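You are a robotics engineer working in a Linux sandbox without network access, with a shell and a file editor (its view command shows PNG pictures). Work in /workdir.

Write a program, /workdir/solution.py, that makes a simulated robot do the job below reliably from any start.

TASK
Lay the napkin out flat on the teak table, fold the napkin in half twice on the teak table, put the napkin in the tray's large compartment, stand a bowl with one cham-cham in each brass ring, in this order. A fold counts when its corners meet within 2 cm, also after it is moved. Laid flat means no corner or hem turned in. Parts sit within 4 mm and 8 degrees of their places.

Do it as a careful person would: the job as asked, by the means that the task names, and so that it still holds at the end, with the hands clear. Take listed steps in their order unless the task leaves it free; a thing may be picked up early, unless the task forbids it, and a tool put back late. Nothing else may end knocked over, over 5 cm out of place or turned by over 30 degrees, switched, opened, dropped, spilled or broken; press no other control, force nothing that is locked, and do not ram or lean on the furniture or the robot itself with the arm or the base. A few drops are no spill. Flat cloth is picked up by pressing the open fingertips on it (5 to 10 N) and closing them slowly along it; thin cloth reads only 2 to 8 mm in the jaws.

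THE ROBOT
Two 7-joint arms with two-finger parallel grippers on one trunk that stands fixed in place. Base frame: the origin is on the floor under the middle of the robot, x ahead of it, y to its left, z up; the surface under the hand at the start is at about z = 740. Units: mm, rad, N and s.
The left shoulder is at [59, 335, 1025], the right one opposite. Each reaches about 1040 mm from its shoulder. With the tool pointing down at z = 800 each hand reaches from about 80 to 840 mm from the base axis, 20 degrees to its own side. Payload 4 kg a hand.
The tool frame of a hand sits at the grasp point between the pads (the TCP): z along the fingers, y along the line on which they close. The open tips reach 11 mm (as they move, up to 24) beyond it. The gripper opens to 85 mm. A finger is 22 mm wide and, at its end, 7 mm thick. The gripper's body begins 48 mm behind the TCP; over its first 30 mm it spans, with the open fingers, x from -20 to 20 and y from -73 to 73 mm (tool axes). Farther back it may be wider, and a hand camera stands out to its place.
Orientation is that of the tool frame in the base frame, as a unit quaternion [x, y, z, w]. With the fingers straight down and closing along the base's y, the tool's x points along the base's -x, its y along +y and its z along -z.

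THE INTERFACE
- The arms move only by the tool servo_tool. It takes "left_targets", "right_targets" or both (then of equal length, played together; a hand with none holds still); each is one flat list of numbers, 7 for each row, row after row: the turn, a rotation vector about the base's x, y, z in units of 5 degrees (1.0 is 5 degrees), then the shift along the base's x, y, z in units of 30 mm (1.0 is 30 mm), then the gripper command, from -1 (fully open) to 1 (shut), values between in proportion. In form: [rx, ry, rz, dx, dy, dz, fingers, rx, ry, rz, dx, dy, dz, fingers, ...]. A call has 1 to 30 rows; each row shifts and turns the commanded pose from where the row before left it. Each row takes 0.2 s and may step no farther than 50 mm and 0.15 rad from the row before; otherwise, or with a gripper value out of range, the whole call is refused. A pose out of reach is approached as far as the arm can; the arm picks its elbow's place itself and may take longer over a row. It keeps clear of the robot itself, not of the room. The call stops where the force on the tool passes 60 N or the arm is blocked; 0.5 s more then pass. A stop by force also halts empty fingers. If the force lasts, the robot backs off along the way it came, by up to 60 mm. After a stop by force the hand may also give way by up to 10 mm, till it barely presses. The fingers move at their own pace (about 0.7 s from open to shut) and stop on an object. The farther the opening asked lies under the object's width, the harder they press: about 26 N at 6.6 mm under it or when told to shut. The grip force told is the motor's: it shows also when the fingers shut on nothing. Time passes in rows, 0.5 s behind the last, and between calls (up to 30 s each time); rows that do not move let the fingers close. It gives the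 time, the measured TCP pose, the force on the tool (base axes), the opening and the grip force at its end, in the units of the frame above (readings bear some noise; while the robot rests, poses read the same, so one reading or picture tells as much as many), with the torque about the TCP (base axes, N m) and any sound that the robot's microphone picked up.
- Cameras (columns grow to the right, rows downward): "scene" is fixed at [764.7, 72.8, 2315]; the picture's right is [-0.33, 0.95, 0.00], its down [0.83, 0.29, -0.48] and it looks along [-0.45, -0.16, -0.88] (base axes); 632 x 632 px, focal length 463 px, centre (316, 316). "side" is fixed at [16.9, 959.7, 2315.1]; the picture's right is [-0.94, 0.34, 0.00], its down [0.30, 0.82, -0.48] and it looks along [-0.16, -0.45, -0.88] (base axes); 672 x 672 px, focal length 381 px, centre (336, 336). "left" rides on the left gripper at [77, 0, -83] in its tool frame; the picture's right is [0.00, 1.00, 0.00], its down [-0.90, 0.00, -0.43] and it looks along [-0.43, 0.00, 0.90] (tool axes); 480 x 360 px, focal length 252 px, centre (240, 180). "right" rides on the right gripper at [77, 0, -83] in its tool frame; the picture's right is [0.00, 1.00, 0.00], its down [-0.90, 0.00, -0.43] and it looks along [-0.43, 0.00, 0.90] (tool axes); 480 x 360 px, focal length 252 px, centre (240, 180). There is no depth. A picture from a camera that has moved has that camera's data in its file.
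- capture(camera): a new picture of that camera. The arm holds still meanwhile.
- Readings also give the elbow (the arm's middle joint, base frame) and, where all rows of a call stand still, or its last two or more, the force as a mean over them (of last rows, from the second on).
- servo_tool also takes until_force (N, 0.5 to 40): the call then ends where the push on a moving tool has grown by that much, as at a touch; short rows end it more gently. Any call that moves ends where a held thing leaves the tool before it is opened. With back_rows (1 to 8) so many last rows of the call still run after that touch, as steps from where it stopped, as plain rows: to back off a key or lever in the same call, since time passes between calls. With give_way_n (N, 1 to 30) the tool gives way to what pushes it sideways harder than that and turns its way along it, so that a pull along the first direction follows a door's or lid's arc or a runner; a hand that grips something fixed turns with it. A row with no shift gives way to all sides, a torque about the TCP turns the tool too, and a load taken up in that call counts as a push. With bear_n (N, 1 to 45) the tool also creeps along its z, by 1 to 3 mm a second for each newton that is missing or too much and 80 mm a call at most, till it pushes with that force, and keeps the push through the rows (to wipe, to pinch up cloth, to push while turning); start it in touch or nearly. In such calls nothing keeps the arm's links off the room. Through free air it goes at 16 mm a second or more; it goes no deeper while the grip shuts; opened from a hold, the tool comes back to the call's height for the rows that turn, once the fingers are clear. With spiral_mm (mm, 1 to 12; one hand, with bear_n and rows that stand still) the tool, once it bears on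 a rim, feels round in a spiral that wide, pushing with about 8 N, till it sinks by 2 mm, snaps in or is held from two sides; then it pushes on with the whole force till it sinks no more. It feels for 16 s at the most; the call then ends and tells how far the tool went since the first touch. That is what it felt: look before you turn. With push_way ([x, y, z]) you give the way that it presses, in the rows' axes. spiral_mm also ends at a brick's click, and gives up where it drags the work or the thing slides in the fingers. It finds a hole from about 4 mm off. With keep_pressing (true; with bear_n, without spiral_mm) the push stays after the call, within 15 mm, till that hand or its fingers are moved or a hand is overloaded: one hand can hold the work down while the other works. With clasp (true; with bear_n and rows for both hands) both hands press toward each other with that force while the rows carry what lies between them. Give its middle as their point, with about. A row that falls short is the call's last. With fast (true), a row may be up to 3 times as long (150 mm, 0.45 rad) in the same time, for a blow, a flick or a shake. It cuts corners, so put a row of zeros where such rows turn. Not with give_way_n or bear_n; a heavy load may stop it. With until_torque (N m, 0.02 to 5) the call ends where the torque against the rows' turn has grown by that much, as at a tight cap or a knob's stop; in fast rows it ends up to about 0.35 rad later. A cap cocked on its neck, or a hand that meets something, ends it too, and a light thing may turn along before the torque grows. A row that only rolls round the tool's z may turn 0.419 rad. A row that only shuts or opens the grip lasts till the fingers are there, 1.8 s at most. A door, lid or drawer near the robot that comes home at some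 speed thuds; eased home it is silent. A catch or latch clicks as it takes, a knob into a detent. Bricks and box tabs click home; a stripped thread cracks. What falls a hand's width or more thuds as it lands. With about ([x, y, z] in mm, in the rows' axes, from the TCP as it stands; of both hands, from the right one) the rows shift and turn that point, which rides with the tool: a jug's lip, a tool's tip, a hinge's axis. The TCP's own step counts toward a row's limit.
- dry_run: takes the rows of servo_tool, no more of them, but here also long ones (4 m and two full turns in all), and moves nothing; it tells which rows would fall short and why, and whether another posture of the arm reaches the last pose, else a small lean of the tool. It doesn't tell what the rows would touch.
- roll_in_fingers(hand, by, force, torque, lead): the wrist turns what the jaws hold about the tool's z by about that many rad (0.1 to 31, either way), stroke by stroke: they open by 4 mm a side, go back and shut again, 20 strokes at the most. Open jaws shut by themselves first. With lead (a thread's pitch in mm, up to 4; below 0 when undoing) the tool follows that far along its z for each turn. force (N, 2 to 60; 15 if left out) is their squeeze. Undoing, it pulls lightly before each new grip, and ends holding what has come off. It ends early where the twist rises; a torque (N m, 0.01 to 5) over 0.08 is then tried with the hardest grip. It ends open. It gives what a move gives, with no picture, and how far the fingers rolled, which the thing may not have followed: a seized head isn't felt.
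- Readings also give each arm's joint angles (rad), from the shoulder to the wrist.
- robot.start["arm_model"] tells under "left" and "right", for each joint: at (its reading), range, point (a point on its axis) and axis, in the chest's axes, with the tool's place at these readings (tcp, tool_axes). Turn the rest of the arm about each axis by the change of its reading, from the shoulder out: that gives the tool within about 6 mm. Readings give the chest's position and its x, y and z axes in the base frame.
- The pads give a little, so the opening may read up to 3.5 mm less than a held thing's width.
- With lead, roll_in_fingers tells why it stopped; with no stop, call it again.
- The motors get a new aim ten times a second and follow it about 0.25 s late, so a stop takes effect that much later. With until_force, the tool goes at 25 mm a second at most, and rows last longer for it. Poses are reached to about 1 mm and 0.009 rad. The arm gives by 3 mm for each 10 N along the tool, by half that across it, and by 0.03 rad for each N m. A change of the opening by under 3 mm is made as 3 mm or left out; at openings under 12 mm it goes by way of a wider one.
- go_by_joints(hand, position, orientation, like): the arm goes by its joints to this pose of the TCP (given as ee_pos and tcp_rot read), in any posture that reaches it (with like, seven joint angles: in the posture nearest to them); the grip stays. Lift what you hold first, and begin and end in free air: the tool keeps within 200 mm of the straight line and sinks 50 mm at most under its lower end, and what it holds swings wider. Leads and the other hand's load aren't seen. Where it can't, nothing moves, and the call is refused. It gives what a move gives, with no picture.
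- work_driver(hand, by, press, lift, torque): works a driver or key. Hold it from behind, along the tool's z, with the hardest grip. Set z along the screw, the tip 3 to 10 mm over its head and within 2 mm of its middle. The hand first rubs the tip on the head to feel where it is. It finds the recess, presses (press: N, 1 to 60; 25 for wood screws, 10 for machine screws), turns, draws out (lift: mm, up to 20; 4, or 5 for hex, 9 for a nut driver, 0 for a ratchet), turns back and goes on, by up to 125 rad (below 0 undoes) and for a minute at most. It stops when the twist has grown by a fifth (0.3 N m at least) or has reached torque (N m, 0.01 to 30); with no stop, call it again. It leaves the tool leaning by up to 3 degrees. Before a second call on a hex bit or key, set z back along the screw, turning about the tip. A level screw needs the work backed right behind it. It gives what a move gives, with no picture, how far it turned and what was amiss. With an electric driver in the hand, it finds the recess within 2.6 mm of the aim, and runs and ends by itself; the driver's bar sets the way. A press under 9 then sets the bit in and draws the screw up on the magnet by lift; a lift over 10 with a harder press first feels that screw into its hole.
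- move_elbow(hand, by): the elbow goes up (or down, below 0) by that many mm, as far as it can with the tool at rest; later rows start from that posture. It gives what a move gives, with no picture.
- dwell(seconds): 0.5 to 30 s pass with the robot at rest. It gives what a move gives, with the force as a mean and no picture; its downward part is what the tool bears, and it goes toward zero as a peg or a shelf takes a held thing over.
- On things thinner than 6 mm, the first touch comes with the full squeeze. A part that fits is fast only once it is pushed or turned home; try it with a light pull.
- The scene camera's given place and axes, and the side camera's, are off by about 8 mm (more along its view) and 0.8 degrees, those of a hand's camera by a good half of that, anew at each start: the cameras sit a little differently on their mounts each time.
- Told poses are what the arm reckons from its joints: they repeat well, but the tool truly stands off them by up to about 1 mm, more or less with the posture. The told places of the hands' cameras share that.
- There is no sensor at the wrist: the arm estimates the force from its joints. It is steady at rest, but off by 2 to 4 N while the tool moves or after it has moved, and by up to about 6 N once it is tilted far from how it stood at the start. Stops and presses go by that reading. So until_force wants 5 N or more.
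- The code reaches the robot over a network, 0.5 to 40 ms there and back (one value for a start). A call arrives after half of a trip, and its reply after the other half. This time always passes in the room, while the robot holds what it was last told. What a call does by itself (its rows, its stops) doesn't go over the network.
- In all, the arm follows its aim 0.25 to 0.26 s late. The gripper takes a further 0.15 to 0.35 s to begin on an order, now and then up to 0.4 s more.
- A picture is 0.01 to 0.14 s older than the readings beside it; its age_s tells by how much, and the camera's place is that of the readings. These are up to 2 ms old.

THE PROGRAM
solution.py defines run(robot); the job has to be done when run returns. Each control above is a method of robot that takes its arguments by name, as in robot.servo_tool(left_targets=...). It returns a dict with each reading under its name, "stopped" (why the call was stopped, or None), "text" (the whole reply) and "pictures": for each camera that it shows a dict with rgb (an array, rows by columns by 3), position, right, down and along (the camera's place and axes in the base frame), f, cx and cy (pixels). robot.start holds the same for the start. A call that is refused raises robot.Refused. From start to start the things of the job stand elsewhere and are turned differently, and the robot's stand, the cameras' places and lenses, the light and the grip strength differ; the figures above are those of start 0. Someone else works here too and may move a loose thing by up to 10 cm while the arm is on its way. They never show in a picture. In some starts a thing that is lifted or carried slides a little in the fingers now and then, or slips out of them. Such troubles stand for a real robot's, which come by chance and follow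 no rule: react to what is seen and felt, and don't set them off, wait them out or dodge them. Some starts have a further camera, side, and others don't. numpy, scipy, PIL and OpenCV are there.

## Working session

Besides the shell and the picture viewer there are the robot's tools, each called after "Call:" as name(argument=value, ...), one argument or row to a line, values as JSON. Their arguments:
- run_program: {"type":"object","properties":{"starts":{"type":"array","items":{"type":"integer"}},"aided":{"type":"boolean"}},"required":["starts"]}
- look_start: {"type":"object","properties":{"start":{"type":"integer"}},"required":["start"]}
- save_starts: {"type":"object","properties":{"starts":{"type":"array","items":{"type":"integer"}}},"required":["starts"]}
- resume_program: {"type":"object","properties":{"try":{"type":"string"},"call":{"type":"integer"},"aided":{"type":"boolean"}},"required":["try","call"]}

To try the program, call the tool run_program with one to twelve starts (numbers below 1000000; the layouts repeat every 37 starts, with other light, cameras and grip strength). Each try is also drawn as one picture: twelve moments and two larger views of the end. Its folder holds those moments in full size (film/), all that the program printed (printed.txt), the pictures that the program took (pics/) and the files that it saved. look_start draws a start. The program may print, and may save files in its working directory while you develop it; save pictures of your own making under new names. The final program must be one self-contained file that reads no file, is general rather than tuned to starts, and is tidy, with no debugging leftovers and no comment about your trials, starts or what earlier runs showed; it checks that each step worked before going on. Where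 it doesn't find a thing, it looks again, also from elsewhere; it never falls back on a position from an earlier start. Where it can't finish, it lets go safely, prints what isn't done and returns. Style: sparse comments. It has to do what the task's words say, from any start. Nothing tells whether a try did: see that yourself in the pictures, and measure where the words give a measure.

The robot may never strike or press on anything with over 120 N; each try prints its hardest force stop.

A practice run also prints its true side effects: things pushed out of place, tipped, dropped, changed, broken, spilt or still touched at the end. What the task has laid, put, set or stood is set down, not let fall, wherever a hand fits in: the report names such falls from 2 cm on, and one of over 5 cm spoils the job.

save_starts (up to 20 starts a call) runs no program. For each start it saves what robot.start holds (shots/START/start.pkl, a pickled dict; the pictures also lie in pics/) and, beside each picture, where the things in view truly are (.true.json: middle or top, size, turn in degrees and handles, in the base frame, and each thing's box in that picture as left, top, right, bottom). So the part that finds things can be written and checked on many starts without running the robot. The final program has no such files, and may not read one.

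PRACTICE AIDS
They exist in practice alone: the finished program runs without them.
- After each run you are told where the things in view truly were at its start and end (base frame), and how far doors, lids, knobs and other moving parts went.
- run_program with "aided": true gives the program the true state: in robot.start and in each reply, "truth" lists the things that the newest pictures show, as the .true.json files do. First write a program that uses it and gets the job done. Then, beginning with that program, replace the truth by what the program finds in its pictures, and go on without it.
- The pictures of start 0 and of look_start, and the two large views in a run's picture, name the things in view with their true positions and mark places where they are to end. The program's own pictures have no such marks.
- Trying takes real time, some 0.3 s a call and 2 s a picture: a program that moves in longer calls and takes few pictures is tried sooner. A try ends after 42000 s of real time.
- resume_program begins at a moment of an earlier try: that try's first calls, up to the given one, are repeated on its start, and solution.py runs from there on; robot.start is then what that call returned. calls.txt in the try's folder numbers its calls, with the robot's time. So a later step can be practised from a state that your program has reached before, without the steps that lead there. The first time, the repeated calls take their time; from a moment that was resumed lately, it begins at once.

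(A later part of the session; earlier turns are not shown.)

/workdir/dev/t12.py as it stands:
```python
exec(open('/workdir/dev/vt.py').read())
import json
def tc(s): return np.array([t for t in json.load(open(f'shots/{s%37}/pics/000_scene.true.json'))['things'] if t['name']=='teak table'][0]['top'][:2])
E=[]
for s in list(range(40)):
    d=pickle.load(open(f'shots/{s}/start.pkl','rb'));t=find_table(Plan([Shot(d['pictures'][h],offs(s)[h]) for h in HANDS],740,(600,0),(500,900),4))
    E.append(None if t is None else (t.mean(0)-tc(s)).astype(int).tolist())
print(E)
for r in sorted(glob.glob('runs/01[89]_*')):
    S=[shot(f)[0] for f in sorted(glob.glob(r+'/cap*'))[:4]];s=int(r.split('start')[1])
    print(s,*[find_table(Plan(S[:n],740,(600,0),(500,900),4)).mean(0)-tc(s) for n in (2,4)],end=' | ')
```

```bash
cd /workdir && sed -i "s|^def tc(s).*|def tc(s): return np.array([t for f in glob.glob(f'shots/{s%37}/pics/*.true.json') for t in json.load(open(f))['things'] if t['name']=='teal tray'][0]['centre'][:2])+(100,308)|" dev/t12.py && python3 dev/t12.py
```

```text
[[-7, 5], [-26, 11], [7, -6], [10, 1], [-7, 154], [-9, 6], [-11, 2], [6, 4], [6, 1], [7, -2], [9, -2], [-11, 4], [8, 80], [-15, -44], [9, -2], [-3, -4], [-11, -18], [-11, -2], [-3, 4], [-9, -6], [7, -2], [8, -4], [-13, -6], [-15, 6], [4, 3], [8, 9], [5, -3], [9, -10], [-11, 274], [-14, -8], [-10, -3], [-9, 0], [3, 6], [5, 1], [7, -2], [-11, -2], [-6, 2], [-13, 208], [-11, -2], [5, -6]]
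0 [-5. -2.] [-9. -2.] | 11 [ 1.6 -5.1] [-5.4 -4.8] | 12 [ 1.8 -8. ] [-6. -8.] | 13 [ 3. -8.] [-5. -8.] | 22 [-4.2 -3.2] [-9. -4.] | 7 [3.4 0.8] [2.1 0.6] | 13 [ 3. -8.] [-5. -8.] | 2 [-5.7 -1.3] [-7. -2.] | 21 [ 3.8 -0.4] [ 1.  -0.7] | 25 [-2.5 -6.5] [ 1. -6.] | 3 [ -0.1 -13.7] [ -1.7 -13.3] | 39 [-0.1 -3.1] [-7. -4.] | 40 [-2.2 -6.4] [-5.7 -6.7] | 44 [ 5.  -5.1] [ 1.  -5.1] | 46 [ 0.2 -8.4] [ 0.2 -8.4] | 58 [-4.2 -6.4] [-9. -8.] | 62 [7. 2.] [5. 2.] | 7 [4. 1.] [2.1 0.6] | 
```

Call:
run_program(
  starts=[22,50,6,8,3,27],
  aided=true,
)

```text
start 22: the program ran to its end; ended at 258 s after 114 calls; force stops 0; side effects: none; picture: runs/020_start22/film.png
truly, at the start (base frame, mm): napkin middle [686.0, -104.0, 767.0], its own corners [[774.0, -157.0, 741.0], [722.0, -62.0, 740.0], [677.0, -6.0, 741.0], [586.0, -186.0, 748.0]], 24% lying open; teak table top [733.0, -142.0, 740.0], turned 90.0 degrees; tray's large compartment top [684.0, -450.0, 744.0], turned 90.0 degrees; steel katori bowl middle [515.0, 267.0, 754.0], turned -65.0 degrees; coconut cham-cham middle [675.0, 169.0, 755.0], turned -162.0 degrees; steel katori bowl middle [504.0, 80.0, 754.0], turned 83.0 degrees; coconut cham-cham middle [692.0, 117.0, 755.0], turned -162.0 degrees; teal tray middle [633.0, -450.0, 749.0], turned -90.0 degrees; sweets plate middle [684.0, 143.0, 748.0], turned 108.0 degrees
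truly, at the end (base frame, mm): napkin middle [664.0, -444.0, 755.0], its own corners [[597.0, -324.0, 748.0], [609.0, -339.0, 759.0], [705.0, -395.0, 756.0], [689.0, -409.0, 745.0]], 27% lying open; teak table top [733.0, -142.0, 740.0], turned 90.0 degrees; tray's large compartment top [684.0, -450.0, 744.0], turned 90.0 degrees; steel katori bowl middle [515.0, 267.0, 754.0], turned -65.0 degrees; coconut cham-cham middle [675.0, 169.0, 755.0], turned -162.0 degrees; steel katori bowl middle [504.0, 80.0, 754.0], turned 83.0 degrees; coconut cham-cham middle [692.0, 117.0, 755.0], turned -162.0 degrees; teal tray middle [633.0, -450.0, 749.0], turned -90.0 degrees; sweets plate middle [684.0, 143.0, 748.0], turned 108.0 degrees

start 50: the program ran to its end; ended at 277 s after 113 calls; force stops 0; side effects: none; picture: runs/020_start50/film.png
truly, at the start (base frame, mm): napkin middle [624.0, 314.0, 763.0], its own corners [[704.0, 241.0, 741.0], [688.0, 343.0, 740.0], [637.0, 405.0, 741.0], [510.0, 240.0, 741.0]], 30% lying open; teak table top [683.0, 308.0, 740.0], turned 90.0 degrees; tray's large compartment top [634.0, 0.0, 744.0], turned 90.0 degrees; steel katori bowl middle [487.0, 676.0, 754.0], turned 100.0 degrees; coconut cham-cham middle [716.0, 561.0, 755.0], turned -155.0 degrees; steel katori bowl middle [477.0, 558.0, 754.0], turned 179.0 degrees; coconut cham-cham middle [739.0, 511.0, 755.0], turned -155.0 degrees; teal tray middle [583.0, 0.0, 749.0], turned -90.0 degrees; sweets plate middle [727.0, 536.0, 748.0], turned 115.0 degrees; large brass crown middle [605.0, 905.0, 747.0], turned -90.0 degrees
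truly, at the end (base frame, mm): napkin middle [636.0, -7.0, 747.0], its own corners [[727.0, 71.0, 745.0], [715.0, 67.0, 746.0], [719.0, 30.0, 750.0], [700.0, 60.0, 745.0]], 28% lying open; teak table top [683.0, 308.0, 740.0], turned 90.0 degrees; tray's large compartment top [634.0, 0.0, 744.0], turned 90.0 degrees; steel katori bowl middle [487.0, 676.0, 754.0], turned 100.0 degrees; coconut cham-cham middle [716.0, 561.0, 755.0], turned -155.0 degrees; steel katori bowl middle [477.0, 558.0, 754.0], turned 179.0 degrees; coconut cham-cham middle [739.0, 511.0, 755.0], turned -155.0 degrees; teal tray middle [583.0, 0.0, 749.0], turned -90.0 degrees

start 6: the program ran to its end; ended at 187 s after 81 calls; force stops 0; side effects: none; picture: runs/020_start6/film.png
truly, at the start (base frame, mm): napkin middle [579.0, -140.0, 762.0], its own corners [[669.0, -194.0, 741.0], [622.0, -101.0, 741.0], [579.0, -38.0, 741.0], [483.0, -230.0, 741.0]], 28% lying open; teak table top [633.0, -142.0, 740.0], turned 90.0 degrees; tray's large compartment top [584.0, -450.0, 744.0], turned 90.0 degrees; steel katori bowl middle [438.0, 217.0, 754.0], turned 112.0 degrees; coconut cham-cham middle [629.0, 178.0, 755.0], turned 150.0 degrees; steel katori bowl middle [406.0, 80.0, 754.0], turned -24.0 degrees; coconut cham-cham middle [601.0, 130.0, 755.0], turned 150.0 degrees; sweets plate middle [615.0, 154.0, 748.0], turned 60.0 degrees; teal tray middle [533.0, -450.0, 749.0], turned -90.0 degrees
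truly, at the end (base frame, mm): napkin middle [489.0, -166.0, 742.0], its own corners [[382.0, -324.0, 744.0], [383.0, -9.0, 746.0], [638.0, -9.0, 741.0], [631.0, -323.0, 741.0]], 80% lying open; teak table top [633.0, -142.0, 740.0], turned 90.0 degrees; tray's large compartment top [584.0, -450.0, 744.0], turned 90.0 degrees; steel katori bowl middle [438.0, 217.0, 754.0], turned 112.0 degrees; coconut cham-cham middle [629.0, 178.0, 755.0], turned 150.0 degrees; steel katori bowl middle [406.0, 80.0, 754.0], turned -24.0 degrees; coconut cham-cham middle [601.0, 130.0, 755.0], turned 150.0 degrees; teal tray middle [533.0, -450.0, 749.0], turned -90.0 degrees; sweets plate middle [615.0, 154.0, 748.0], turned 60.0 degrees

start 8: the program ran to its end; ended at 189 s after 80 calls; force stops 0; side effects: none; picture: runs/020_start8/film.png
truly, at the start (base frame, mm): napkin middle [493.0, -19.0, 763.0], its own corners [[574.0, -83.0, 741.0], [544.0, 11.0, 741.0], [493.0, 68.0, 741.0], [402.0, -107.0, 741.0]], 25% lying open; teak table top [583.0, -92.0, 740.0], turned 90.0 degrees; tray's large compartment top [534.0, -400.0, 744.0], turned 90.0 degrees; steel katori bowl middle [356.0, 299.0, 754.0], turned -138.0 degrees; coconut cham-cham middle [521.0, 174.0, 755.0], turned 168.0 degrees; steel katori bowl middle [492.0, 327.0, 754.0], turned 74.0 degrees; coconut cham-cham middle [510.0, 120.0, 755.0], turned 168.0 degrees; sweets plate middle [516.0, 147.0, 748.0], turned 78.0 degrees; teal tray middle [483.0, -400.0, 749.0], turned -90.0 degrees; chrome bezel middle [615.0, 472.0, 743.0], turned -90.0 degrees; large brass crown middle [505.0, 505.0, 747.0], turned -90.0 degrees; stove knob middle [705.0, 475.0, 751.0], turned -55.0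 degrees
truly, at the end (base frame, mm): napkin middle [445.0, -103.0, 743.0], its own corners [[336.0, -248.0, 743.0], [326.0, -8.0, 742.0], [584.0, 54.0, 741.0], [587.0, -258.0, 741.0]], 71% lying open; teak table top [583.0, -92.0, 740.0], turned 90.0 degrees; tray's large compartment top [534.0, -400.0, 744.0], turned 90.0 degrees; steel katori bowl middle [356.0, 299.0, 754.0], turned -138.0 degrees; coconut cham-cham middle [521.0, 174.0, 755.0], turned 168.0 degrees; steel katori bowl middle [492.0, 327.0, 754.0], turned 74.0 degrees; coconut cham-cham middle [510.0, 120.0, 755.0], turned 168.0 degrees; sweets plate middle [516.0, 147.0, 748.0], turned 78.0 degrees; teal tray middle [483.0, -400.0, 749.0], turned -90.0 degrees

start 3: the program ran to its end; ended at 257 s after 117 calls; force stops 0; side effects: none; picture: runs/020_start3/film.png
truly, at the start (base frame, mm): napkin middle [395.0, 90.0, 767.0], its own corners [[482.0, 33.0, 741.0], [439.0, 132.0, 742.0], [392.0, 205.0, 741.0], [290.0, 13.0, 741.0]], 26% lying open; teak table top [483.0, 8.0, 740.0], turned 90.0 degrees; tray's large compartment top [434.0, -300.0, 744.0], turned 90.0 degrees; steel katori bowl middle [268.0, 447.0, 754.0], turned 66.0 degrees; coconut cham-cham middle [456.0, 315.0, 755.0], turned -176.0 degrees; steel katori bowl middle [279.0, 324.0, 754.0], turned 40.0 degrees; coconut cham-cham middle [460.0, 260.0, 755.0], turned -176.0 degrees; sweets plate middle [458.0, 287.0, 748.0], turned 94.0 degrees; teal tray middle [383.0, -300.0, 749.0], turned -90.0 degrees; chrome bezel middle [515.0, 572.0, 743.0], turned -90.0 degrees; large brass crown middle [405.0, 605.0, 747.0], turned -90.0 degrees; stove knob middle [605.0, 575.0, 751.0], turned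 -55.0 degrees
truly, at the end (base frame, mm): napkin middle [421.0, -276.0, 754.0], its own corners [[368.0, -192.0, 741.0], [437.0, -138.0, 741.0], [508.0, -295.0, 752.0], [477.0, -268.0, 744.0]], 33% lying open; teak table top [483.0, 8.0, 740.0], turned 90.0 degrees; tray's large compartment top [434.0, -300.0, 744.0], turned 90.0 degrees; steel katori bowl middle [268.0, 447.0, 754.0], turned 66.0 degrees; coconut cham-cham middle [456.0, 315.0, 755.0], turned -176.0 degrees; steel katori bowl middle [279.0, 324.0, 754.0], turned 40.0 degrees; coconut cham-cham middle [460.0, 260.0, 755.0], turned -176.0 degrees; teal tray middle [383.0, -300.0, 749.0], turned -90.0 degrees

start 27: the program ran to its end; ended at 193 s after 81 calls; force stops 0; side effects: none; picture: runs/020_start27/film.png
truly, at the start (base frame, mm): napkin middle [466.0, -237.0, 766.0], its own corners [[572.0, -250.0, 741.0], [508.0, -166.0, 741.0], [426.0, -141.0, 742.0], [405.0, -351.0, 741.0]], 29% lying open; teak table top [533.0, -242.0, 740.0], turned 90.0 degrees; tray's large compartment top [484.0, -550.0, 744.0], turned 90.0 degrees; steel katori bowl middle [390.0, 132.0, 754.0], turned -50.0 degrees; coconut cham-cham middle [573.0, 38.0, 755.0], turned 169.0 degrees; steel katori bowl middle [392.0, -1.0, 754.0], turned -174.0 degrees; coconut cham-cham middle [562.0, -16.0, 755.0], turned 169.0 degrees; sweets plate middle [567.0, 11.0, 748.0], turned 79.0 degrees; teal tray middle [433.0, -550.0, 749.0], turned -90.0 degrees
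truly, at the end (base frame, mm): napkin middle [415.0, -274.0, 742.0], its own corners [[302.0, -429.0, 741.0], [309.0, -117.0, 742.0], [562.0, -119.0, 741.0], [558.0, -432.0, 741.0]], 80% lying open; teak table top [533.0, -242.0, 740.0], turned 90.0 degrees; tray's large compartment top [484.0, -550.0, 744.0], turned 90.0 degrees; steel katori bowl middle [390.0, 132.0, 754.0], turned -50.0 degrees; coconut cham-cham middle [573.0, 38.0, 755.0], turned 169.0 degrees; steel katori bowl middle [392.0, -1.0, 754.0], turned -174.0 degrees; coconut cham-cham middle [562.0, -16.0, 755.0], turned 169.0 degrees; teal tray middle [433.0, -550.0, 749.0], turned -90.0 degrees; sweets plate middle [567.0, 11.0, 748.0], turned 79.0 degrees
```

```bash
cd /workdir; ls; ls dev; wc -l dev/p*.py dev/tail.py; cat dev/p4.py
```

```text
__pycache__
dev
pics
runs
shots
solution.py
start0
ba.pkl
ba.py
base0.py
base1.py
base2.py
caps.py
cl.py
e1.py
e10.py
e11.py
e2.py
e3.py
e4.py
e5.py
e6.py
e7.py
e8.py
e9.py
fc.py
keys0.py
m0.png
m20.png
mk.sh
mont.py
n.png
off
p1.py
p2.py
p3.py
p4.py
s1.py
t.png
t1.py
t10.py
t11.py
t12.py
t2.py
t3.py
t4.py
t5.py
t6.py
t7.py
t8.py
t9.py
tail.py
tile.py
vt.py
x1.py
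x2.py
  357 dev/p1.py
  169 dev/p2.py
  335 dev/p3.py
  293 dev/p4.py
   67 dev/tail.py
 1221 total


# ---------------------------------------------------------------- the napkin

def raised(poses, by, width=None, **pace):
    return dict({hand: changed(p, z=p[2] + by, width=width) for hand, p in poses.items()}, **pace)


def holding(grips, turn):
    half = norm(grips['left'][:2] - grips['right'][:2]) / 2 if len(grips) == 2 else 0
    return Hold({hand: grip[3] + turn for hand, grip in grips.items()}, half)


class Hold:
    """The hands that hold the napkin, side by side and moved as one."""

    def __init__(self, yaw, half=0.0):
        self.yaw, self.half = yaw, half

    def at(self, xy, height, width=0, step=30):
        leg = {'step': step}
        for hand, yaw in self.yaw.items():
            place = np.asarray(xy) + (0, SIDE[hand] * self.half)
            leg[hand] = leaned(hand, pose(place, CLOTH + height, nearest(yaws(hand, place, yaw, 5), yaw), width))
        return leg

    def laying(self, end, ahead, hanging, drag, low):
        """Legs that brush the hanging edge on to the table and lay the rest after it, ending low over the end."""
        curve = ((0, 1.1), (0.2, 0.92), (0.42, 0.78), (0.64, 0.58), (0.83, 0.35), (0.95, 0.16), (1, 0))
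        return [self.at(end - (1 - done) * (hanging + drag) * ahead, max(height * hanging, low), step=25 if done < 0.9 else 14)
                for done, height in curve]


class Folder:
    """Spreads, folds and stows the napkin."""

    def __init__(self, scene, server):
        self.scene, self.arms, self.server = scene, scene.arms, server
        self.pushed, self.tried = 0.0, []

    @property
    def front(self):
        """Where the near hem of the flat napkin is to lie."""
        return max(self.scene.table[0, 0] + 35, min(300, self.scene.table[1, 0] - 470))

    def in_the_way(self, centre, radius):
        """How far a dish has to go to the left to leave a lane for the napkin beside the tray."""
        beside = self.front - 40 - radius < centre[0] < self.front + NAPKIN + 60 + radius
        return beside * max(0.0, self.scene.tray[1, 1] + LANE - (centre[1] - radius))

    @property
    def lane(self):
        return self.scene.tray[1, 1] + (LANE - max(self.in_the_way(*dish) for dish in self.scene.dishes())) / 2

    def clear_lane(self):
        """Tells whether anything had to be moved."""
        scene, moved = self.scene, False
        for index, bowl in enumerate(scene.bowls):
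            if self.in_the_way(bowl, BOWL_RADIUS) > 12:
                hand = nearer_hand(bowl + (0, 200))
                spot = scene.free_spot(bowl, [hand], bowl, scene.tray[1, 1] + LANE + BOWL_RADIUS)
                self.server.move_bowl(hand, index, spot)
                moved = True
        by = min(self.in_the_way(scene.plate, PLATE_RADIUS), 40 - self.pushed)
        if by > 12:
            self.server.push_plate(by)
            self.pushed, moved = self.pushed + by, True
        return moved

    def press(self, grips, force):
        """Sets the fingertips on the cloth; gives the poses at which they bear with this force."""
        arms = self.arms
        pressed = {hand: changed(grip, z=grip[2] - 0.33 * force) for hand, grip in grips.items()}
        arms.travel({hand: leaned(hand, changed(grip, z=CLEAR)) for hand, grip in grips.items()})
        arms.move(raised(pressed, 28), rest=2)
        unloaded = {hand: arms.force(hand)[2] for hand in grips}
        arms.move(raised(pressed, 6, step=12), pressed, rest=2)
        for hand in grips:
            missing = force - (arms.force(hand)[2] - unloaded[hand])
            pressed[hand] = changed(pressed[hand], z=pressed[hand][2] - np.clip(0.3 * missing, -4, 2) * (abs(missing) > 2.5))
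        return pressed

    def pinch(self, grips, thick=False):
        """Presses the open fingertips on the cloth and closes them along it; they rise as they shut on several layers."""
        arms, pressed = self.arms, self.press(grips, 7.5)
        opening = max(grip[6] for grip in grips.values())
        arms.move(*(raised(pressed, thick * max(0, 3.6 - width / 3.6), width)
                    for width in np.linspace(opening, 0, int(opening / 6.5) + 1)), rest=2)
        if min(arms.width(hand) for hand in grips) < 1.2:
            raise Trouble('the pinch missed the cloth')
        arms.move(raised(pressed, 25, 0, step=9))

    def hems(self, cloth):
        """Pairs of tips for the two hands, those most like the ends of the near hem first."""
        pairs = []
        for first, second in itertools.permutations(cloth.corners, 2):
            chord, arc = first.place - second.place, (second.index - first.index) % len(cloth.outline)
            if 110 < norm(chord) < NAPKIN + 25 and chord[1] > 0.2 * norm(chord):
                cost = abs(arc - NAPKIN) / 150 + 0.8 * (1 - unit(chord)[1]) + 0.001 * (first.place + second.place)[0]
                cost -= sum(tip.square + max(tip.pattern, 0) for tip in (first, second))
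                cost += 0.4 * sum(norm(tip.place - place) < 15 for tip in (first, second) for place in self.tried)
                pairs.append((cost, {'left': first, 'right': second}))
        return [tips for _, tips in sorted(pairs, key=lambda pair: pair[0])]

    def corner_grips(self, tips):
        """Pinches that close along the side hems, and the turns at which the hands then hold the near hem straight."""
        options = {hand: [] for hand in HANDS}
        for (hand, tip), final in itertools.product(tips.items(), (270, 90)):
            side = wrapped(heading(tip.inward) + 45 * SIDE[hand])
            spot, yaw = tip.place + 33 * way(side) + 16 * way(side - 90 * SIDE[hand]), side + final * SIDE[hand]
            if any(abs(turn - yaw) < 1 for turn in yaws(hand, spot, yaw, 360)):
                with contextlib.suppress(Trouble):
                    options[hand].append((leaned(hand, pose(spot, CLOTH, yaw, 46), way(yaw), 12), final * SIDE[hand]))
        for (left, left_yaw), (right, right_yaw) in itertools.product(*options.values()):
            ends = [pose((left + right)[:2] / 2 + (0, y), 0, yaw, 0) for y, yaw in ((95, left_yaw), (-95, right_yaw))]
            if all(gap_between(left + (ends[0] - left) * k, right + (ends[1] - right) * k) > 10 for k in np.linspace(0, 1, 6)):
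                return {'left': left, 'right': right}, {'left': left_yaw, 'right': right_yaw}
        return None, None

    def pull_apart(self, tips):
        """Slides two tips apart under shut fingers until the hem between them lies straight."""
        spots = {hand: tip.place + 14 * tip.inward for hand, tip in tips.items()}
        along = unit(unit(spots['left'] - spots['right']) + (0, PULL_TURN))
        middle = np.mean(list(spots.values()), 0) + PULL_OUT * left_of(along)
        half = (NAPKIN / 2 - 12) * along
        middle = np.array([max(middle[0], self.scene.table[0, 0] + 40 + abs(half[0])),
                           np.clip(middle[1], self.lane - 150 + half[1], self.lane + 150 - half[1])])
        starts, ends = {}, {}
        for hand, tip in tips.items():
            turn = wrapped(heading(along) - 90 - 45 * SIDE[hand] - heading(tip.inward))
            end = middle + SIDE[hand] * half
            yaw = nearest(yaws(hand, end, heading(tip.inward) + turn + 90, 180), 210 * SIDE[hand])
            starts[hand] = leaned(hand, pose(spots[hand], CLOTH, nearest(yaws(hand, spots[hand], yaw - turn, 5), yaw - turn), 0), most=14)
            ends[hand] = leaned(hand, pose(end, CLOTH, yaw, 0), most=14)
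        pressed = self.press(starts, 6)
        ends = {hand: changed(ends[hand], z=pressed[hand][2]) for hand in HANDS}
        self.arms.move(pressed, dict(ends, step=9), {}, raised(ends, 30, step=15))

    def stretch(self, hold, xy, height):
        """Takes the hands apart until the cloth between them is just taut."""
        pulls = []
        while hold.half < NAPKIN / 2 - 8 and all(self.arms.width(hand) > 0.5 for hand in HANDS):
            hold.half += 4
            self.arms.move(hold.at(xy, height))
            pulls.append((self.arms.force('right')[1] - self.arms.force('left')[1]) / 2)
            tension = pulls[-1] - min(1.8, np.median(pulls[:-1] or [1.8]))
            if tension > 2.3:
                hold.half -= (tension - 0.6) / 1.2
                return

    def spread(self, tips, toward_robot):
        """Hangs the napkin up by two tips and lays it out."""
        grips, turns = self.corner_grips(tips)
        if grips is None:
            raise Trouble('the corners cannot be pinched')
        self.pinch(grips)
        hold = Hold(turns, max(norm(grips['left'][:2] - grips['right'][:2]) / 2 - 9, 95))
        ahead, hanging = way(180 * toward_robot), NAPKIN - 56
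        end = np.array([self.front + (59 + PULL - max(BACK, 0) if toward_robot else NAPKIN), self.lane])
        start = end - (hanging + LAY_DRAG) * ahead
        here = (grips['left'][:2] + grips['right'][:2]) / 2
        self.arms.move(hold.at((here[0] + 0.3 * (start[0] - here[0]), self.lane), 150), hold.at(start, NAPKIN + 10, step=36))
        self.stretch(hold, start, NAPKIN + 10)
        if toward_robot:
            self.arms.move(*hold.laying(end, ahead, hanging, LAY_DRAG, 30), {}, hold.at(end - BACK * ahead, 0, step=10))
            end = end - BACK * ahead
            self.arms.move(*(hold.at(end + width / 2 * ahead, -1, width) for width in range(7, 43, 7)), {}, {},
                           hold.at(end + (21 + PULL) * ahead, -1, 42, step=9), {}, hold.at(end + (21 + PULL) * ahead, 60, 42))
        else:
            self.arms.move(*hold.laying(end, ahead, hanging, LAY_DRAG, 14))
            self.arms.move(dict(hold.at(end + 21 * ahead, 14, 42), rows=4), {}, {}, hold.at(end + 21 * ahead, 60, 42))

    def toss(self, cloth):
        """Lifts the napkin by one tip and draws it out, so that it lies in a new way."""
        tips = sorted(cloth.corners, key=lambda tip: any(norm(tip.place - place) < 15 for place in self.tried) - tip.square)
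        for tip, hand in itertools.product(tips, (nearer_hand(cloth.centre), OTHER[nearer_hand(cloth.centre)])):
            for _, grip in sorted(self.tip_grips(cloth, hand, tip), key=lambda option: abs(option[0])):
                self.tried = [tip.place] + self.tried[:3]
                self.pinch({hand: grip})
                return self.draw_out({hand: grip})
        raise Trouble('the napkin offers no place to pinch')

    def draw_out(self, grips):
        hold, end = holding(grips, 0), np.array([self.front + 300, self.lane])
        if len(grips) == 2:
            hold.half = min(hold.half, NAPKIN / 2 - 20)
        self.arms.move(hold.at(end - (250, 0), 200), *hold.laying(end, way(0), 330, -50, 14))
        self.arms.move(hold.at(end, 14, 40), {}, {}, hold.at(end + (20, 0), 60, 40))

    def let_go(self):
        """Lays down cloth that a hand still holds."""
        grips = {hand: p for hand, p in self.arms.pose.items() if p[6] < 1 and self.arms.width(hand) > 0.5}
        if grips and min(p[2] for p in grips.values()) > CLOTH + 40:
            others = [hand for hand in HANDS if hand not in grips]
            for hand in others:
                self.arms.move({hand: leaned(hand, changed(self.arms.pose[hand], (0, 200 * SIDE[hand]), CLEAR + 150, OPEN))})
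            self.draw_out(grips)

    def lay_flat(self):
        for _ in range(10):
            self.scene.survey()
            cloth = self.scene.look_at_napkin(None if self.clear_lane() else self.scene.shots[-2:])
            if cloth.lies_flat() and abs(cloth.centre[1] - self.lane) < 40 and abs(cloth.skew()) < 20:
                if cloth.centre[0] < self.front + NAPKIN / 2 + 50:
                    return cloth
            try:
                self.spread(cloth)
            except Trouble as trouble:
                recover(self, trouble)
        raise Trouble('the napkin does not lie flat')

    def fold(self, grips, turn, end, ahead):
        """Lifts the napkin by its middle line, so that the halves hang together, and lays them down."""
        self.pinch(grips, thick=len(grips) == 1)
        hold = holding(grips, turn)
        hanging = (NAPKIN - max(grip[6] for grip in grips.values())) / 2
        here = np.mean([grip[:2] for grip in grips.values()], 0)
        self.arms.move(hold.at(here, hanging + 22, step=20), hold.at(end - (hanging + FOLD_DRAG) * ahead, hanging + 22, step=20),
                       *hold.laying(end, ahead, hanging, FOLD_DRAG, 14))
        self.arms.move(dict(hold.at(end + 12 * ahead, 14, 24), rows=2), {}, {}, hold.at(end + 43 * ahead, 13, 24, step=12),
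                       hold.at(end + 43 * ahead, 60, 24))

    def fold_first(self, cloth):
        near_right, far_right, far_left, near_left = cloth.quadrangle()
        along = unit(far_right + far_left - near_right - near_left)
        middles = {'left': (near_left + far_left) / 2, 'right': (near_right + far_right) / 2}
        grips = {}
        for hand, side in SIDE.items():
            yaw = heading(along) + 90 * side
            grips[hand] = leaned(hand, pose(middles[hand] - 15 * way(yaw) + FIRST_BIAS * along, CLOTH, yaw, 46), way(yaw), 12)
        self.fold(grips, -heading(along), np.array([max(self.compartment[0] - 70, self.front), self.lane]), way(180))

    def single_grip(self, spot, closing, width, goal):
        """A pinch, for the hand that best reaches both it and the goal."""
        hand = min(HANDS, key=lambda hand: max(norm(place - SHOULDER[hand][:2]) for place in (spot, goal)))
        yaw = nearest(yaws(hand, spot, heading(closing) + 90, 180), 180 * SIDE[hand])
        return {hand: leaned(hand, pose(spot, CLOTH + 1, yaw, width), way(yaw), 20)}

    def fold_second(self, cloth):
        corners = cloth.quadrangle()
        ahead = unit(corners[:2].sum(0) - corners[2:].sum(0))
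        spot = corners.mean(0) + SECOND_BIAS * ahead
        end = np.array([self.compartment[0], self.scene.tray[1, 1] + 70])
        self.fold(self.single_grip(spot, ahead, 55, end), -90 - heading(ahead), end, way(-90))

    @property
    def compartment(self):
        low, high = self.scene.tray
        return np.array([high[0] - (high[1] - low[1]) / 2, (low[1] + high[1]) / 2])

    def stow(self, cloth):
        """Draws the folded napkin by its crease over the rim and into the large compartment."""
        corners = cloth.quadrangle()
        ahead = unit(corners[:2].sum(0) - corners[2:].sum(0))
        end = self.compartment - (0, 66)
        grips = self.single_grip(corners[:2].mean(0) - STOW_IN * ahead, ahead, STOW_WIDTH, end)
        self.pinch(grips, thick=True)
        hold = holding(grips, -90 - heading(ahead))
        entry = np.array([end[0], self.scene.tray[1, 1]])
        self.arms.move(hold.at(entry, 42, step=12), hold.at(end + (0, 40), 36, step=16), hold.at(end, 14, step=10))
        self.arms.move(dict(hold.at(end - (0, 8), 14, 24), rows=2), {}, {}, hold.at(end - (0, 14), 22, 24, step=8),
                       hold.at(end - (0, 30), 30, 24, step=8), hold.at(end - (0, 30), 70, 24))

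    def fold_and_stow(self):
        scene = self.scene
        self.fold_first(self.lay_flat())
        cloth = scene.look_at_napkin()
        self.fold_second(cloth)
        cloth = scene.look_at_napkin()
        self.stow(cloth)
        scene.napkin = self.compartment
        cloth = scene.look_at_napkin()


def recover(folder, trouble):
    """Sets down what the hands hold, opens them and takes them up."""
    print('Trying again:', trouble)
    arms = folder.arms
    for step in (folder.server.put_back, folder.let_go):
        with contextlib.suppress(Trouble):
            step()
    for hand in HANDS:
        with contextlib.suppress(Trouble):
            p = arms.pose[hand]
            arms.move({hand: changed(p, z=p[2] + 3, width=min(OPEN, max(p[6], arms.width(hand) + 12, 34))), 'rows': 2}, rest=2)


def run(robot):
    scene = Scene(Arms(robot))
    server = Server(scene)
    folder = Folder(scene, server)
    folder.fold_and_stow()
    server.serve()
```

```bash
cd /workdir; cat dev/p2.py; cat dev/tail.py; cat dev/x2.py; cat dev/mk.sh
```

```text
# ---------------------------------------------------------------- arms

def pose(xy, z, yaw, width, lean=(0, 0)):
    """Place of the fingertips, turn about the vertical, lean of the fingers toward x and y (degrees), and opening."""
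    return np.array([xy[0], xy[1], z, yaw, lean[0], lean[1], width], float)


def changed(p, shift=(0, 0), z=None, width=None):
    return pose(p[:2] + shift, p[2] if z is None else z, p[3], p[6] if width is None else width, p[4:6])


def tool_frame(p):
    turn = Rotation.from_rotvec(np.radians([p[5], -p[4], 0])) * Rotation.from_euler('z', p[3], degrees=True) * DOWN
    beyond = np.sqrt(57 ** 2 - (p[6] / 2 - 6.3) ** 2) - 32.7
    return p[:3] - beyond * turn.apply([0, 0, 1]), turn


def posture(hand, p):
    """Joint angles for a pose with the elbow up, or None where the pose is out of easy reach."""
    tcp, turn = tool_frame(p)
    fingers = turn.apply([0, 0, 1])
    wrist = tcp - WRIST * fingers - SHOULDER[hand]
    span = norm(wrist)
    if not 265 < span < 716:
        return None
    upper = np.arccos(wrist[2] / span) - np.arccos((UPPER_ARM ** 2 + span ** 2 - FOREARM ** 2) / (2 * UPPER_ARM * span))
    elbow = np.arccos((span ** 2 - UPPER_ARM ** 2 - FOREARM ** 2) / (2 * UPPER_ARM * FOREARM))
    bend = np.arccos(np.clip(np.append(np.sin(upper + elbow) * unit(wrist[:2]), np.cos(upper + elbow)) @ fingers, -1, 1))
    if bend > np.radians(107):
        return None
    swing, roll = SIDE[hand] * np.radians([heading(wrist), p[3] - heading(wrist)])
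    return np.array([-swing, upper, 0, elbow, 0, bend, np.pi - roll])


def reaches(hand, p):
    return posture(hand, p) is not None


def leaned(hand, p, along=None, most=66):
    """The pose with the least extra lean that brings it into reach."""
    along = unit(p[:2] - SHOULDER[hand][:2]) if along is None else along
    for lean in sorted(range(-most, most + 1, 2), key=abs):
        tried = pose(p, p[2], p[3], p[6], p[4:6] + lean * along)
        if reaches(hand, tried):
            return tried
    raise Trouble(f'a place is out of the {hand} hand\'s reach')


def yaws(hand, xy, yaw, period):
    """All turns of that kind that the wrist can take at this place."""
    outward = heading(np.asarray(xy[:2]) - SHOULDER[hand][:2])
    return [turn for turn in yaw % period + np.arange(-720, 720, period) if 12 < SIDE[hand] * (turn - outward) < 348]


def nearest(values, to):
    return min(values, key=lambda value: norm(value - to))


def view(hand, at, distance, yaw):
    """An open hand whose camera has this point in the clear part of its picture, as steeply as the arm allows."""
    outward = unit(at[:2] - SHOULDER[hand][:2])
    for lean in sorted(range(-30, 67, 3), key=abs):
        p = pose((0, 0), 0, yaw, OPEN, lean * outward - 10 * way(yaw))
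        tcp, turn = tool_frame(p)
        p[:3] = at - turn.apply(CAMERA_AT + distance * np.array([-0.174, 0, 0.985])) - tcp
        if reaches(hand, p):
            return p
    raise Trouble(f'the {hand} camera cannot get a place into view')


def gap_between(first, second):
    """Room between two upright hands, each taken as discs for its wrist, camera and knuckles."""
    radii = np.array([54, 42, 25, 25])
    discs = [p[:2] + np.array([(0, 0), -77 * way(p[3]), 38 * way(p[3] + 90), 38 * way(p[3] - 90)]) for p in (first, second)]
    return (np.linalg.norm(discs[0][:, None] - discs[1], axis=-1) - radii - radii[:, None]).min()


class Arms:
    """Both arms, moved through poses. A leg maps hands to poses; it may also give a step (mm) and a least count of rows."""

    def __init__(self, robot):
        self.robot, self.reading = robot, dict(robot.start)
        self.offsets = {hand: mount_offset(robot.start['pictures'][hand]) for hand in HANDS}
        self.pose = {hand: self.measured(hand, OPEN) for hand in HANDS}

    def measured(self, hand, width):
        turn, tcp = Rotation.from_quat(self.reading[hand + '_tcp_rot']), np.array(self.reading[hand + '_ee_pos'])
        fingers = turn.apply([0, 0, 1])
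        p = pose((0, 0), 0, 0, width, np.degrees(np.arccos(np.clip(-fingers[2], -1, 1))) * unit(fingers[:2]))
        origin, unturned = tool_frame(p)
        yaw = np.degrees((turn * unturned.inv()).as_rotvec() @ -fingers)
        rough = heading(tcp - WRIST * fingers - SHOULDER[hand])
        rough += SIDE[hand] * (180 - np.degrees(self.reading[hand + '_joint angles'][6]))
        p[:4] = *(tcp - origin), yaw + 360 * round((rough - yaw) / 360)
        return p

    def width(self, hand):
        return self.reading[hand + '_grip_width']

    def force(self, hand):
        return np.array(self.reading[hand + '_ft_force'])

    def look(self, hand, past_fingers=False):
        return Shot(self.robot.capture(camera=hand)['pictures'][hand], self.offsets[hand], past_fingers)

    def move(self, *legs, rest=0):
        hands = [hand for hand in HANDS if any(hand in leg for leg in legs)]
        path = [{hand: self.pose[hand] for hand in hands}]
        for leg in legs:
            start = path[-1]
            change = {hand: leg.get(hand, start[hand]) - start[hand] for hand in hands}
            shift = max(norm(tool_frame(start[hand] + change[hand])[0] - tool_frame(start[hand])[0]) for hand in hands)
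            turn = max(abs(change[hand][3]) + norm(change[hand][4:6]) for hand in hands)
            count = int(np.ceil(max(leg.get('rows', 1), shift / leg.get('step', 44), turn / 8.4)))
            path += [{hand: start[hand] + change[hand] * (k + 1) / count for hand in hands} for k in range(count)]
        path += path[-1:] * rest
        for first in range(0, len(path) - 1, 30):
            self.play(path[first:first + 31])

    def play(self, path):
        rows = {}
        for hand in path[0]:
            frames = [tool_frame(poses[hand]) for poses in path]
            rows[hand + '_targets'] = [
                float(value) for (here, turn), (there, new_turn), poses in zip(frames, frames[1:], path[1:])
                for value in (*(new_turn * turn.inv()).as_rotvec(degrees=True) / 5, *(there - here) / 30,
                              np.clip(1 - 2 * poses[hand][6] / OPEN, -1, 1))]
        self.follow(path[-1], self.robot.servo_tool, **rows)

    def follow(self, targets, control, **arguments):
        try:
            self.reading.update(control(**arguments))
        except self.robot.Refused as refusal:
            raise Trouble(f'a move was refused: {refusal}') from None
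        short = any(norm(tool_frame(p)[0] - self.reading[hand + '_ee_pos']) > 12 for hand, p in targets.items())
        if short or self.reading['stopped'] or 'out of reach' in self.reading['text']:
            self.pose.update({hand: self.measured(hand, p[6]) for hand, p in targets.items()})
            raise Trouble(self.reading['stopped'] or 'a hand fell short')
        self.pose.update(targets)

    def route(self, start, targets):
        """Legs along straight lines, leaning where the way leaves easy reach."""
        count = 1 + int(max(norm(p[:3] - start[hand][:3]) for hand, p in targets.items()) / 130)
        return [{hand: leaned(hand, start[hand] + (p - start[hand]) * (k + 1) / count) for hand, p in targets.items()}
                for k in range(count)]

    def travel(self, targets):
        """Takes empty hands over all that is on the table. A hand with no target steps aside."""
        targets = {hand: targets.get(hand, pose((300, 620 * SIDE[hand]), 1030, 100 * SIDE[hand], OPEN)) for hand in HANDS}

        def high(poses):
            return {hand: leaned(hand, changed(p, z=max(p[2], CLEAR))) for hand, p in poses.items()}

        if min(p[2] for p in self.pose.values()) < CLEAR - 1:
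            self.move(high(self.pose))
        above = high(targets)
        try:
            self.move(*self.route(self.pose, above), rest=1)
            astray = [hand for hand in HANDS if abs(self.reading[hand + '_joint angles'][2]) > 1.5]
        except Trouble:
            astray = sorted(HANDS, key=lambda hand: SIDE[hand] * (self.pose[hand][1] - above[hand][1]))
        for hand in astray:
            tcp, turn = tool_frame(above[hand])
            self.follow({hand: above[hand]}, self.robot.go_by_joints, hand=hand, position=tcp.tolist(),
                        orientation=turn.as_quat().tolist(), like=posture(hand, above[hand]).tolist())
        if astray or min(p[2] for p in targets.values()) < CLEAR:
            self.move(targets, rest=2)


# ======== practice only
import os, pickle, time, traceback, functools
np.set_printoptions(precision=1, suppress=True, linewidth=200)
LOG = open('log.txt', 'w', buffering=1)
RUN, START = int(os.path.basename(os.getcwd()).split('_')[0]), int(os.getcwd().split('start')[-1].split('_')[0])
D = dict(n=0, depth=0, calls=0, truth={}, step='', t=0, scene=None)
def log(*a): print(' ' * D['depth'] + ' '.join(str(x) for x in a), file=LOG)
def meet(q):
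    q = np.array(q); return [round(norm(q[i] - q[j])) for i, j in ((0, 1), (1, 2), (2, 3), (3, 0), (0, 2), (1, 3))]
class Proxy:
    def __init__(s, r): s.r = r; s.start = r.start; s.Refused = r.Refused
    def __getattr__(s, name):
        def call(**kw):
            D['calls'] += 1; rep = getattr(s.r, name)(**kw); D['t'] = rep.get('time', D['t'])
            if name == 'capture':
                h = kw['camera']; f = f"cap_{D['n']:03d}_{h}_{D['step']}.pkl"; D['n'] += 1
                pickle.dump(dict(D['arms'].reading, **rep, offsets=D['arms'].offsets), open(f, 'wb'))
                for t in rep.get('truth', []): D['truth'][t['name']] = [u for u in rep['truth'] if u['name'] == t['name']]
                log(f"#{D['calls']}", f)
            else:
                hs = [h for h in HANDS if h + '_targets' in kw or kw.get('hand') == h]
                odd = [l[:200] for l in rep['text'].split('\n') if 'out of reach' in l or 'sound' in l or 'heard' in l]
                log(f"#{D['calls']}", name[:5], rep['time'], *(f"{h[0]} {np.array(rep[h + '_ee_pos'])} F{np.array(rep[h + '_ft_force'])} w{rep[h + '_grip_width']}/{rep[h + '_grip_force']}" for h in hs), rep['stopped'] or '', odd or '')
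            return rep
        return call
def traced(cls, *names):
    for name in names:
        def wrap(f, name=name):
            @functools.wraps(f)
            def g(s, *a, **k):
                if name in ('spread', 'fold_first', 'fold_second', 'stow', 'serve') and D['scene']:
                    save = dict(offsets=D['arms'].offsets, pose=D['arms'].pose, **{x: getattr(D['scene'], x) for x in ('table', 'tray', 'plate', 'bowls', 'napkin')})
                    pickle.dump(save, open(f"state_{D['calls']}_{name}.pkl", 'wb'))
                log('>', name, *[x for x in a if isinstance(x, (str, int, float, dict, np.ndarray)) and 'Corner' not in str(x)]); D['depth'] += 1; old = D['step']; D['step'] = name
                try: r = f(s, *a, **k)
                except Trouble as e: log('TROUBLE', e); raise
                finally: D['depth'] -= 1; D['step'] = old
                T = D['truth']
                if name == 'look_at_napkin':
                    log('= cloth', r.centre, 'area %.3f' % (r.area / NAPKIN ** 2), r.whole, 'flat', r.lies_flat(), 'quad', r.quadrangle().round().astype(int).tolist(), [(k.place.round().astype(int).tolist(), round(float(k.square), 2), round(float(k.pattern), 2)) for k in r.corners])
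                    if 'napkin' in T: t = T['napkin'][0]; log('= TRUE', np.array(t['own_corners']).astype(int).tolist(), t['lies_open'], t['top_z'], 'meet', meet(t['own_corners']))
                    D['looks'] = D.get('looks', 0) + 1
                    pickle.dump(dict(rgb=r.plan.rgb.astype('u1'), origin=r.plan.origin, outline=r.outline, corners=[(k.place, k.square, k.pattern) for k in r.corners], truth=T.get('napkin'), after=D.get('last', '') + D.get('tag', '')), open(f"cloth_{D['looks']:02d}.pkl", 'wb'))
                elif name == 'survey':
                    log('= table', s.table.ravel(), 'tray', s.tray.ravel(), 'plate', s.plate, 'bowls', *s.bowls, 'napkin', s.napkin)
                    log('= TRUE', {n: [t['centre'][:2] for t in T.get(n, [])] for n in ('teal tray', 'sweets plate', 'steel katori bowl')})
                elif name == 'find_bowl': log('= bowl', s.scene.bowls[a[1]], r, 'rings', *s.rings, 'TRUE', [t['centre'] for t in T.get('steel katori bowl', [])])
                elif r is not None and name != 'lay_flat': log('=', r)
                if name in ('spread', 'pull_apart', 'toss', 'fold_first', 'fold_second', 'stow'): D['last'] = name
                return r
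            return g
        setattr(cls, name, wrap(getattr(cls, name)))
traced(Scene, 'survey', 'look_at_napkin')
traced(Server, 'find_bowl', 'find_loose_sweet', 'fill', 'move_bowl', 'find_places', 'stand', 'serve', 'push_plate', 'put_back')
traced(Folder, 'pinch', 'pull_apart', 'corner_grips', 'stretch', 'spread', 'toss', 'let_go', 'fold_first', 'fold_second', 'stow')
_arms, _scene = Arms.__init__, Scene.__init__
def _a(s, robot): D['arms'] = s; _arms(s, robot)
def _s(s, arms): D['scene'] = s; _scene(s, arms)
Arms.__init__, Scene.__init__ = _a, _s
_run = run
def run(robot):
    t = time.time()
    try: globals().get('trial', _run)(Proxy(robot))
    except Exception as e: log(traceback.format_exc()); print('EXC', repr(e))
    log('real', round(time.time() - t))
def trial(robot):
    global BACK, PULL
    scene = Scene(Arms(robot)); server = Server(scene); f = Folder(scene, server)
    scene.survey()
    cloth = scene.look_at_napkin(None if f.clear_lane() else scene.shots[-2:])
    f.pull_apart(f.hems(cloth)[0]); cloth = scene.look_at_napkin()
    V = [(0, 25), (14, 35), (28, 55)]
    for k in range(4):
        BACK, PULL = V[(START + k) % 3]; D['tag'] = f' {BACK}' * (k > 0)
        tips = f.hems(cloth)[0]; log('tips', [t.place for t in tips.values()], BACK)
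        f.spread(tips, k > 0)
        scene.napkin = np.array([f.front + 155, f.lane]); cloth = scene.look_at_napkin()
    D['tag'] = ''
    if cloth.area > .93 * NAPKIN ** 2:
        f.lay_flat = lambda: cloth
        f.fold_and_stow()
#!/bin/bash
cd /workdir; cat dev/p1.py dev/p2.py dev/p3.py dev/p4.py dev/tail.py "$@" > solution.py; python3 -m py_compile solution.py && wc -l solution.py
```

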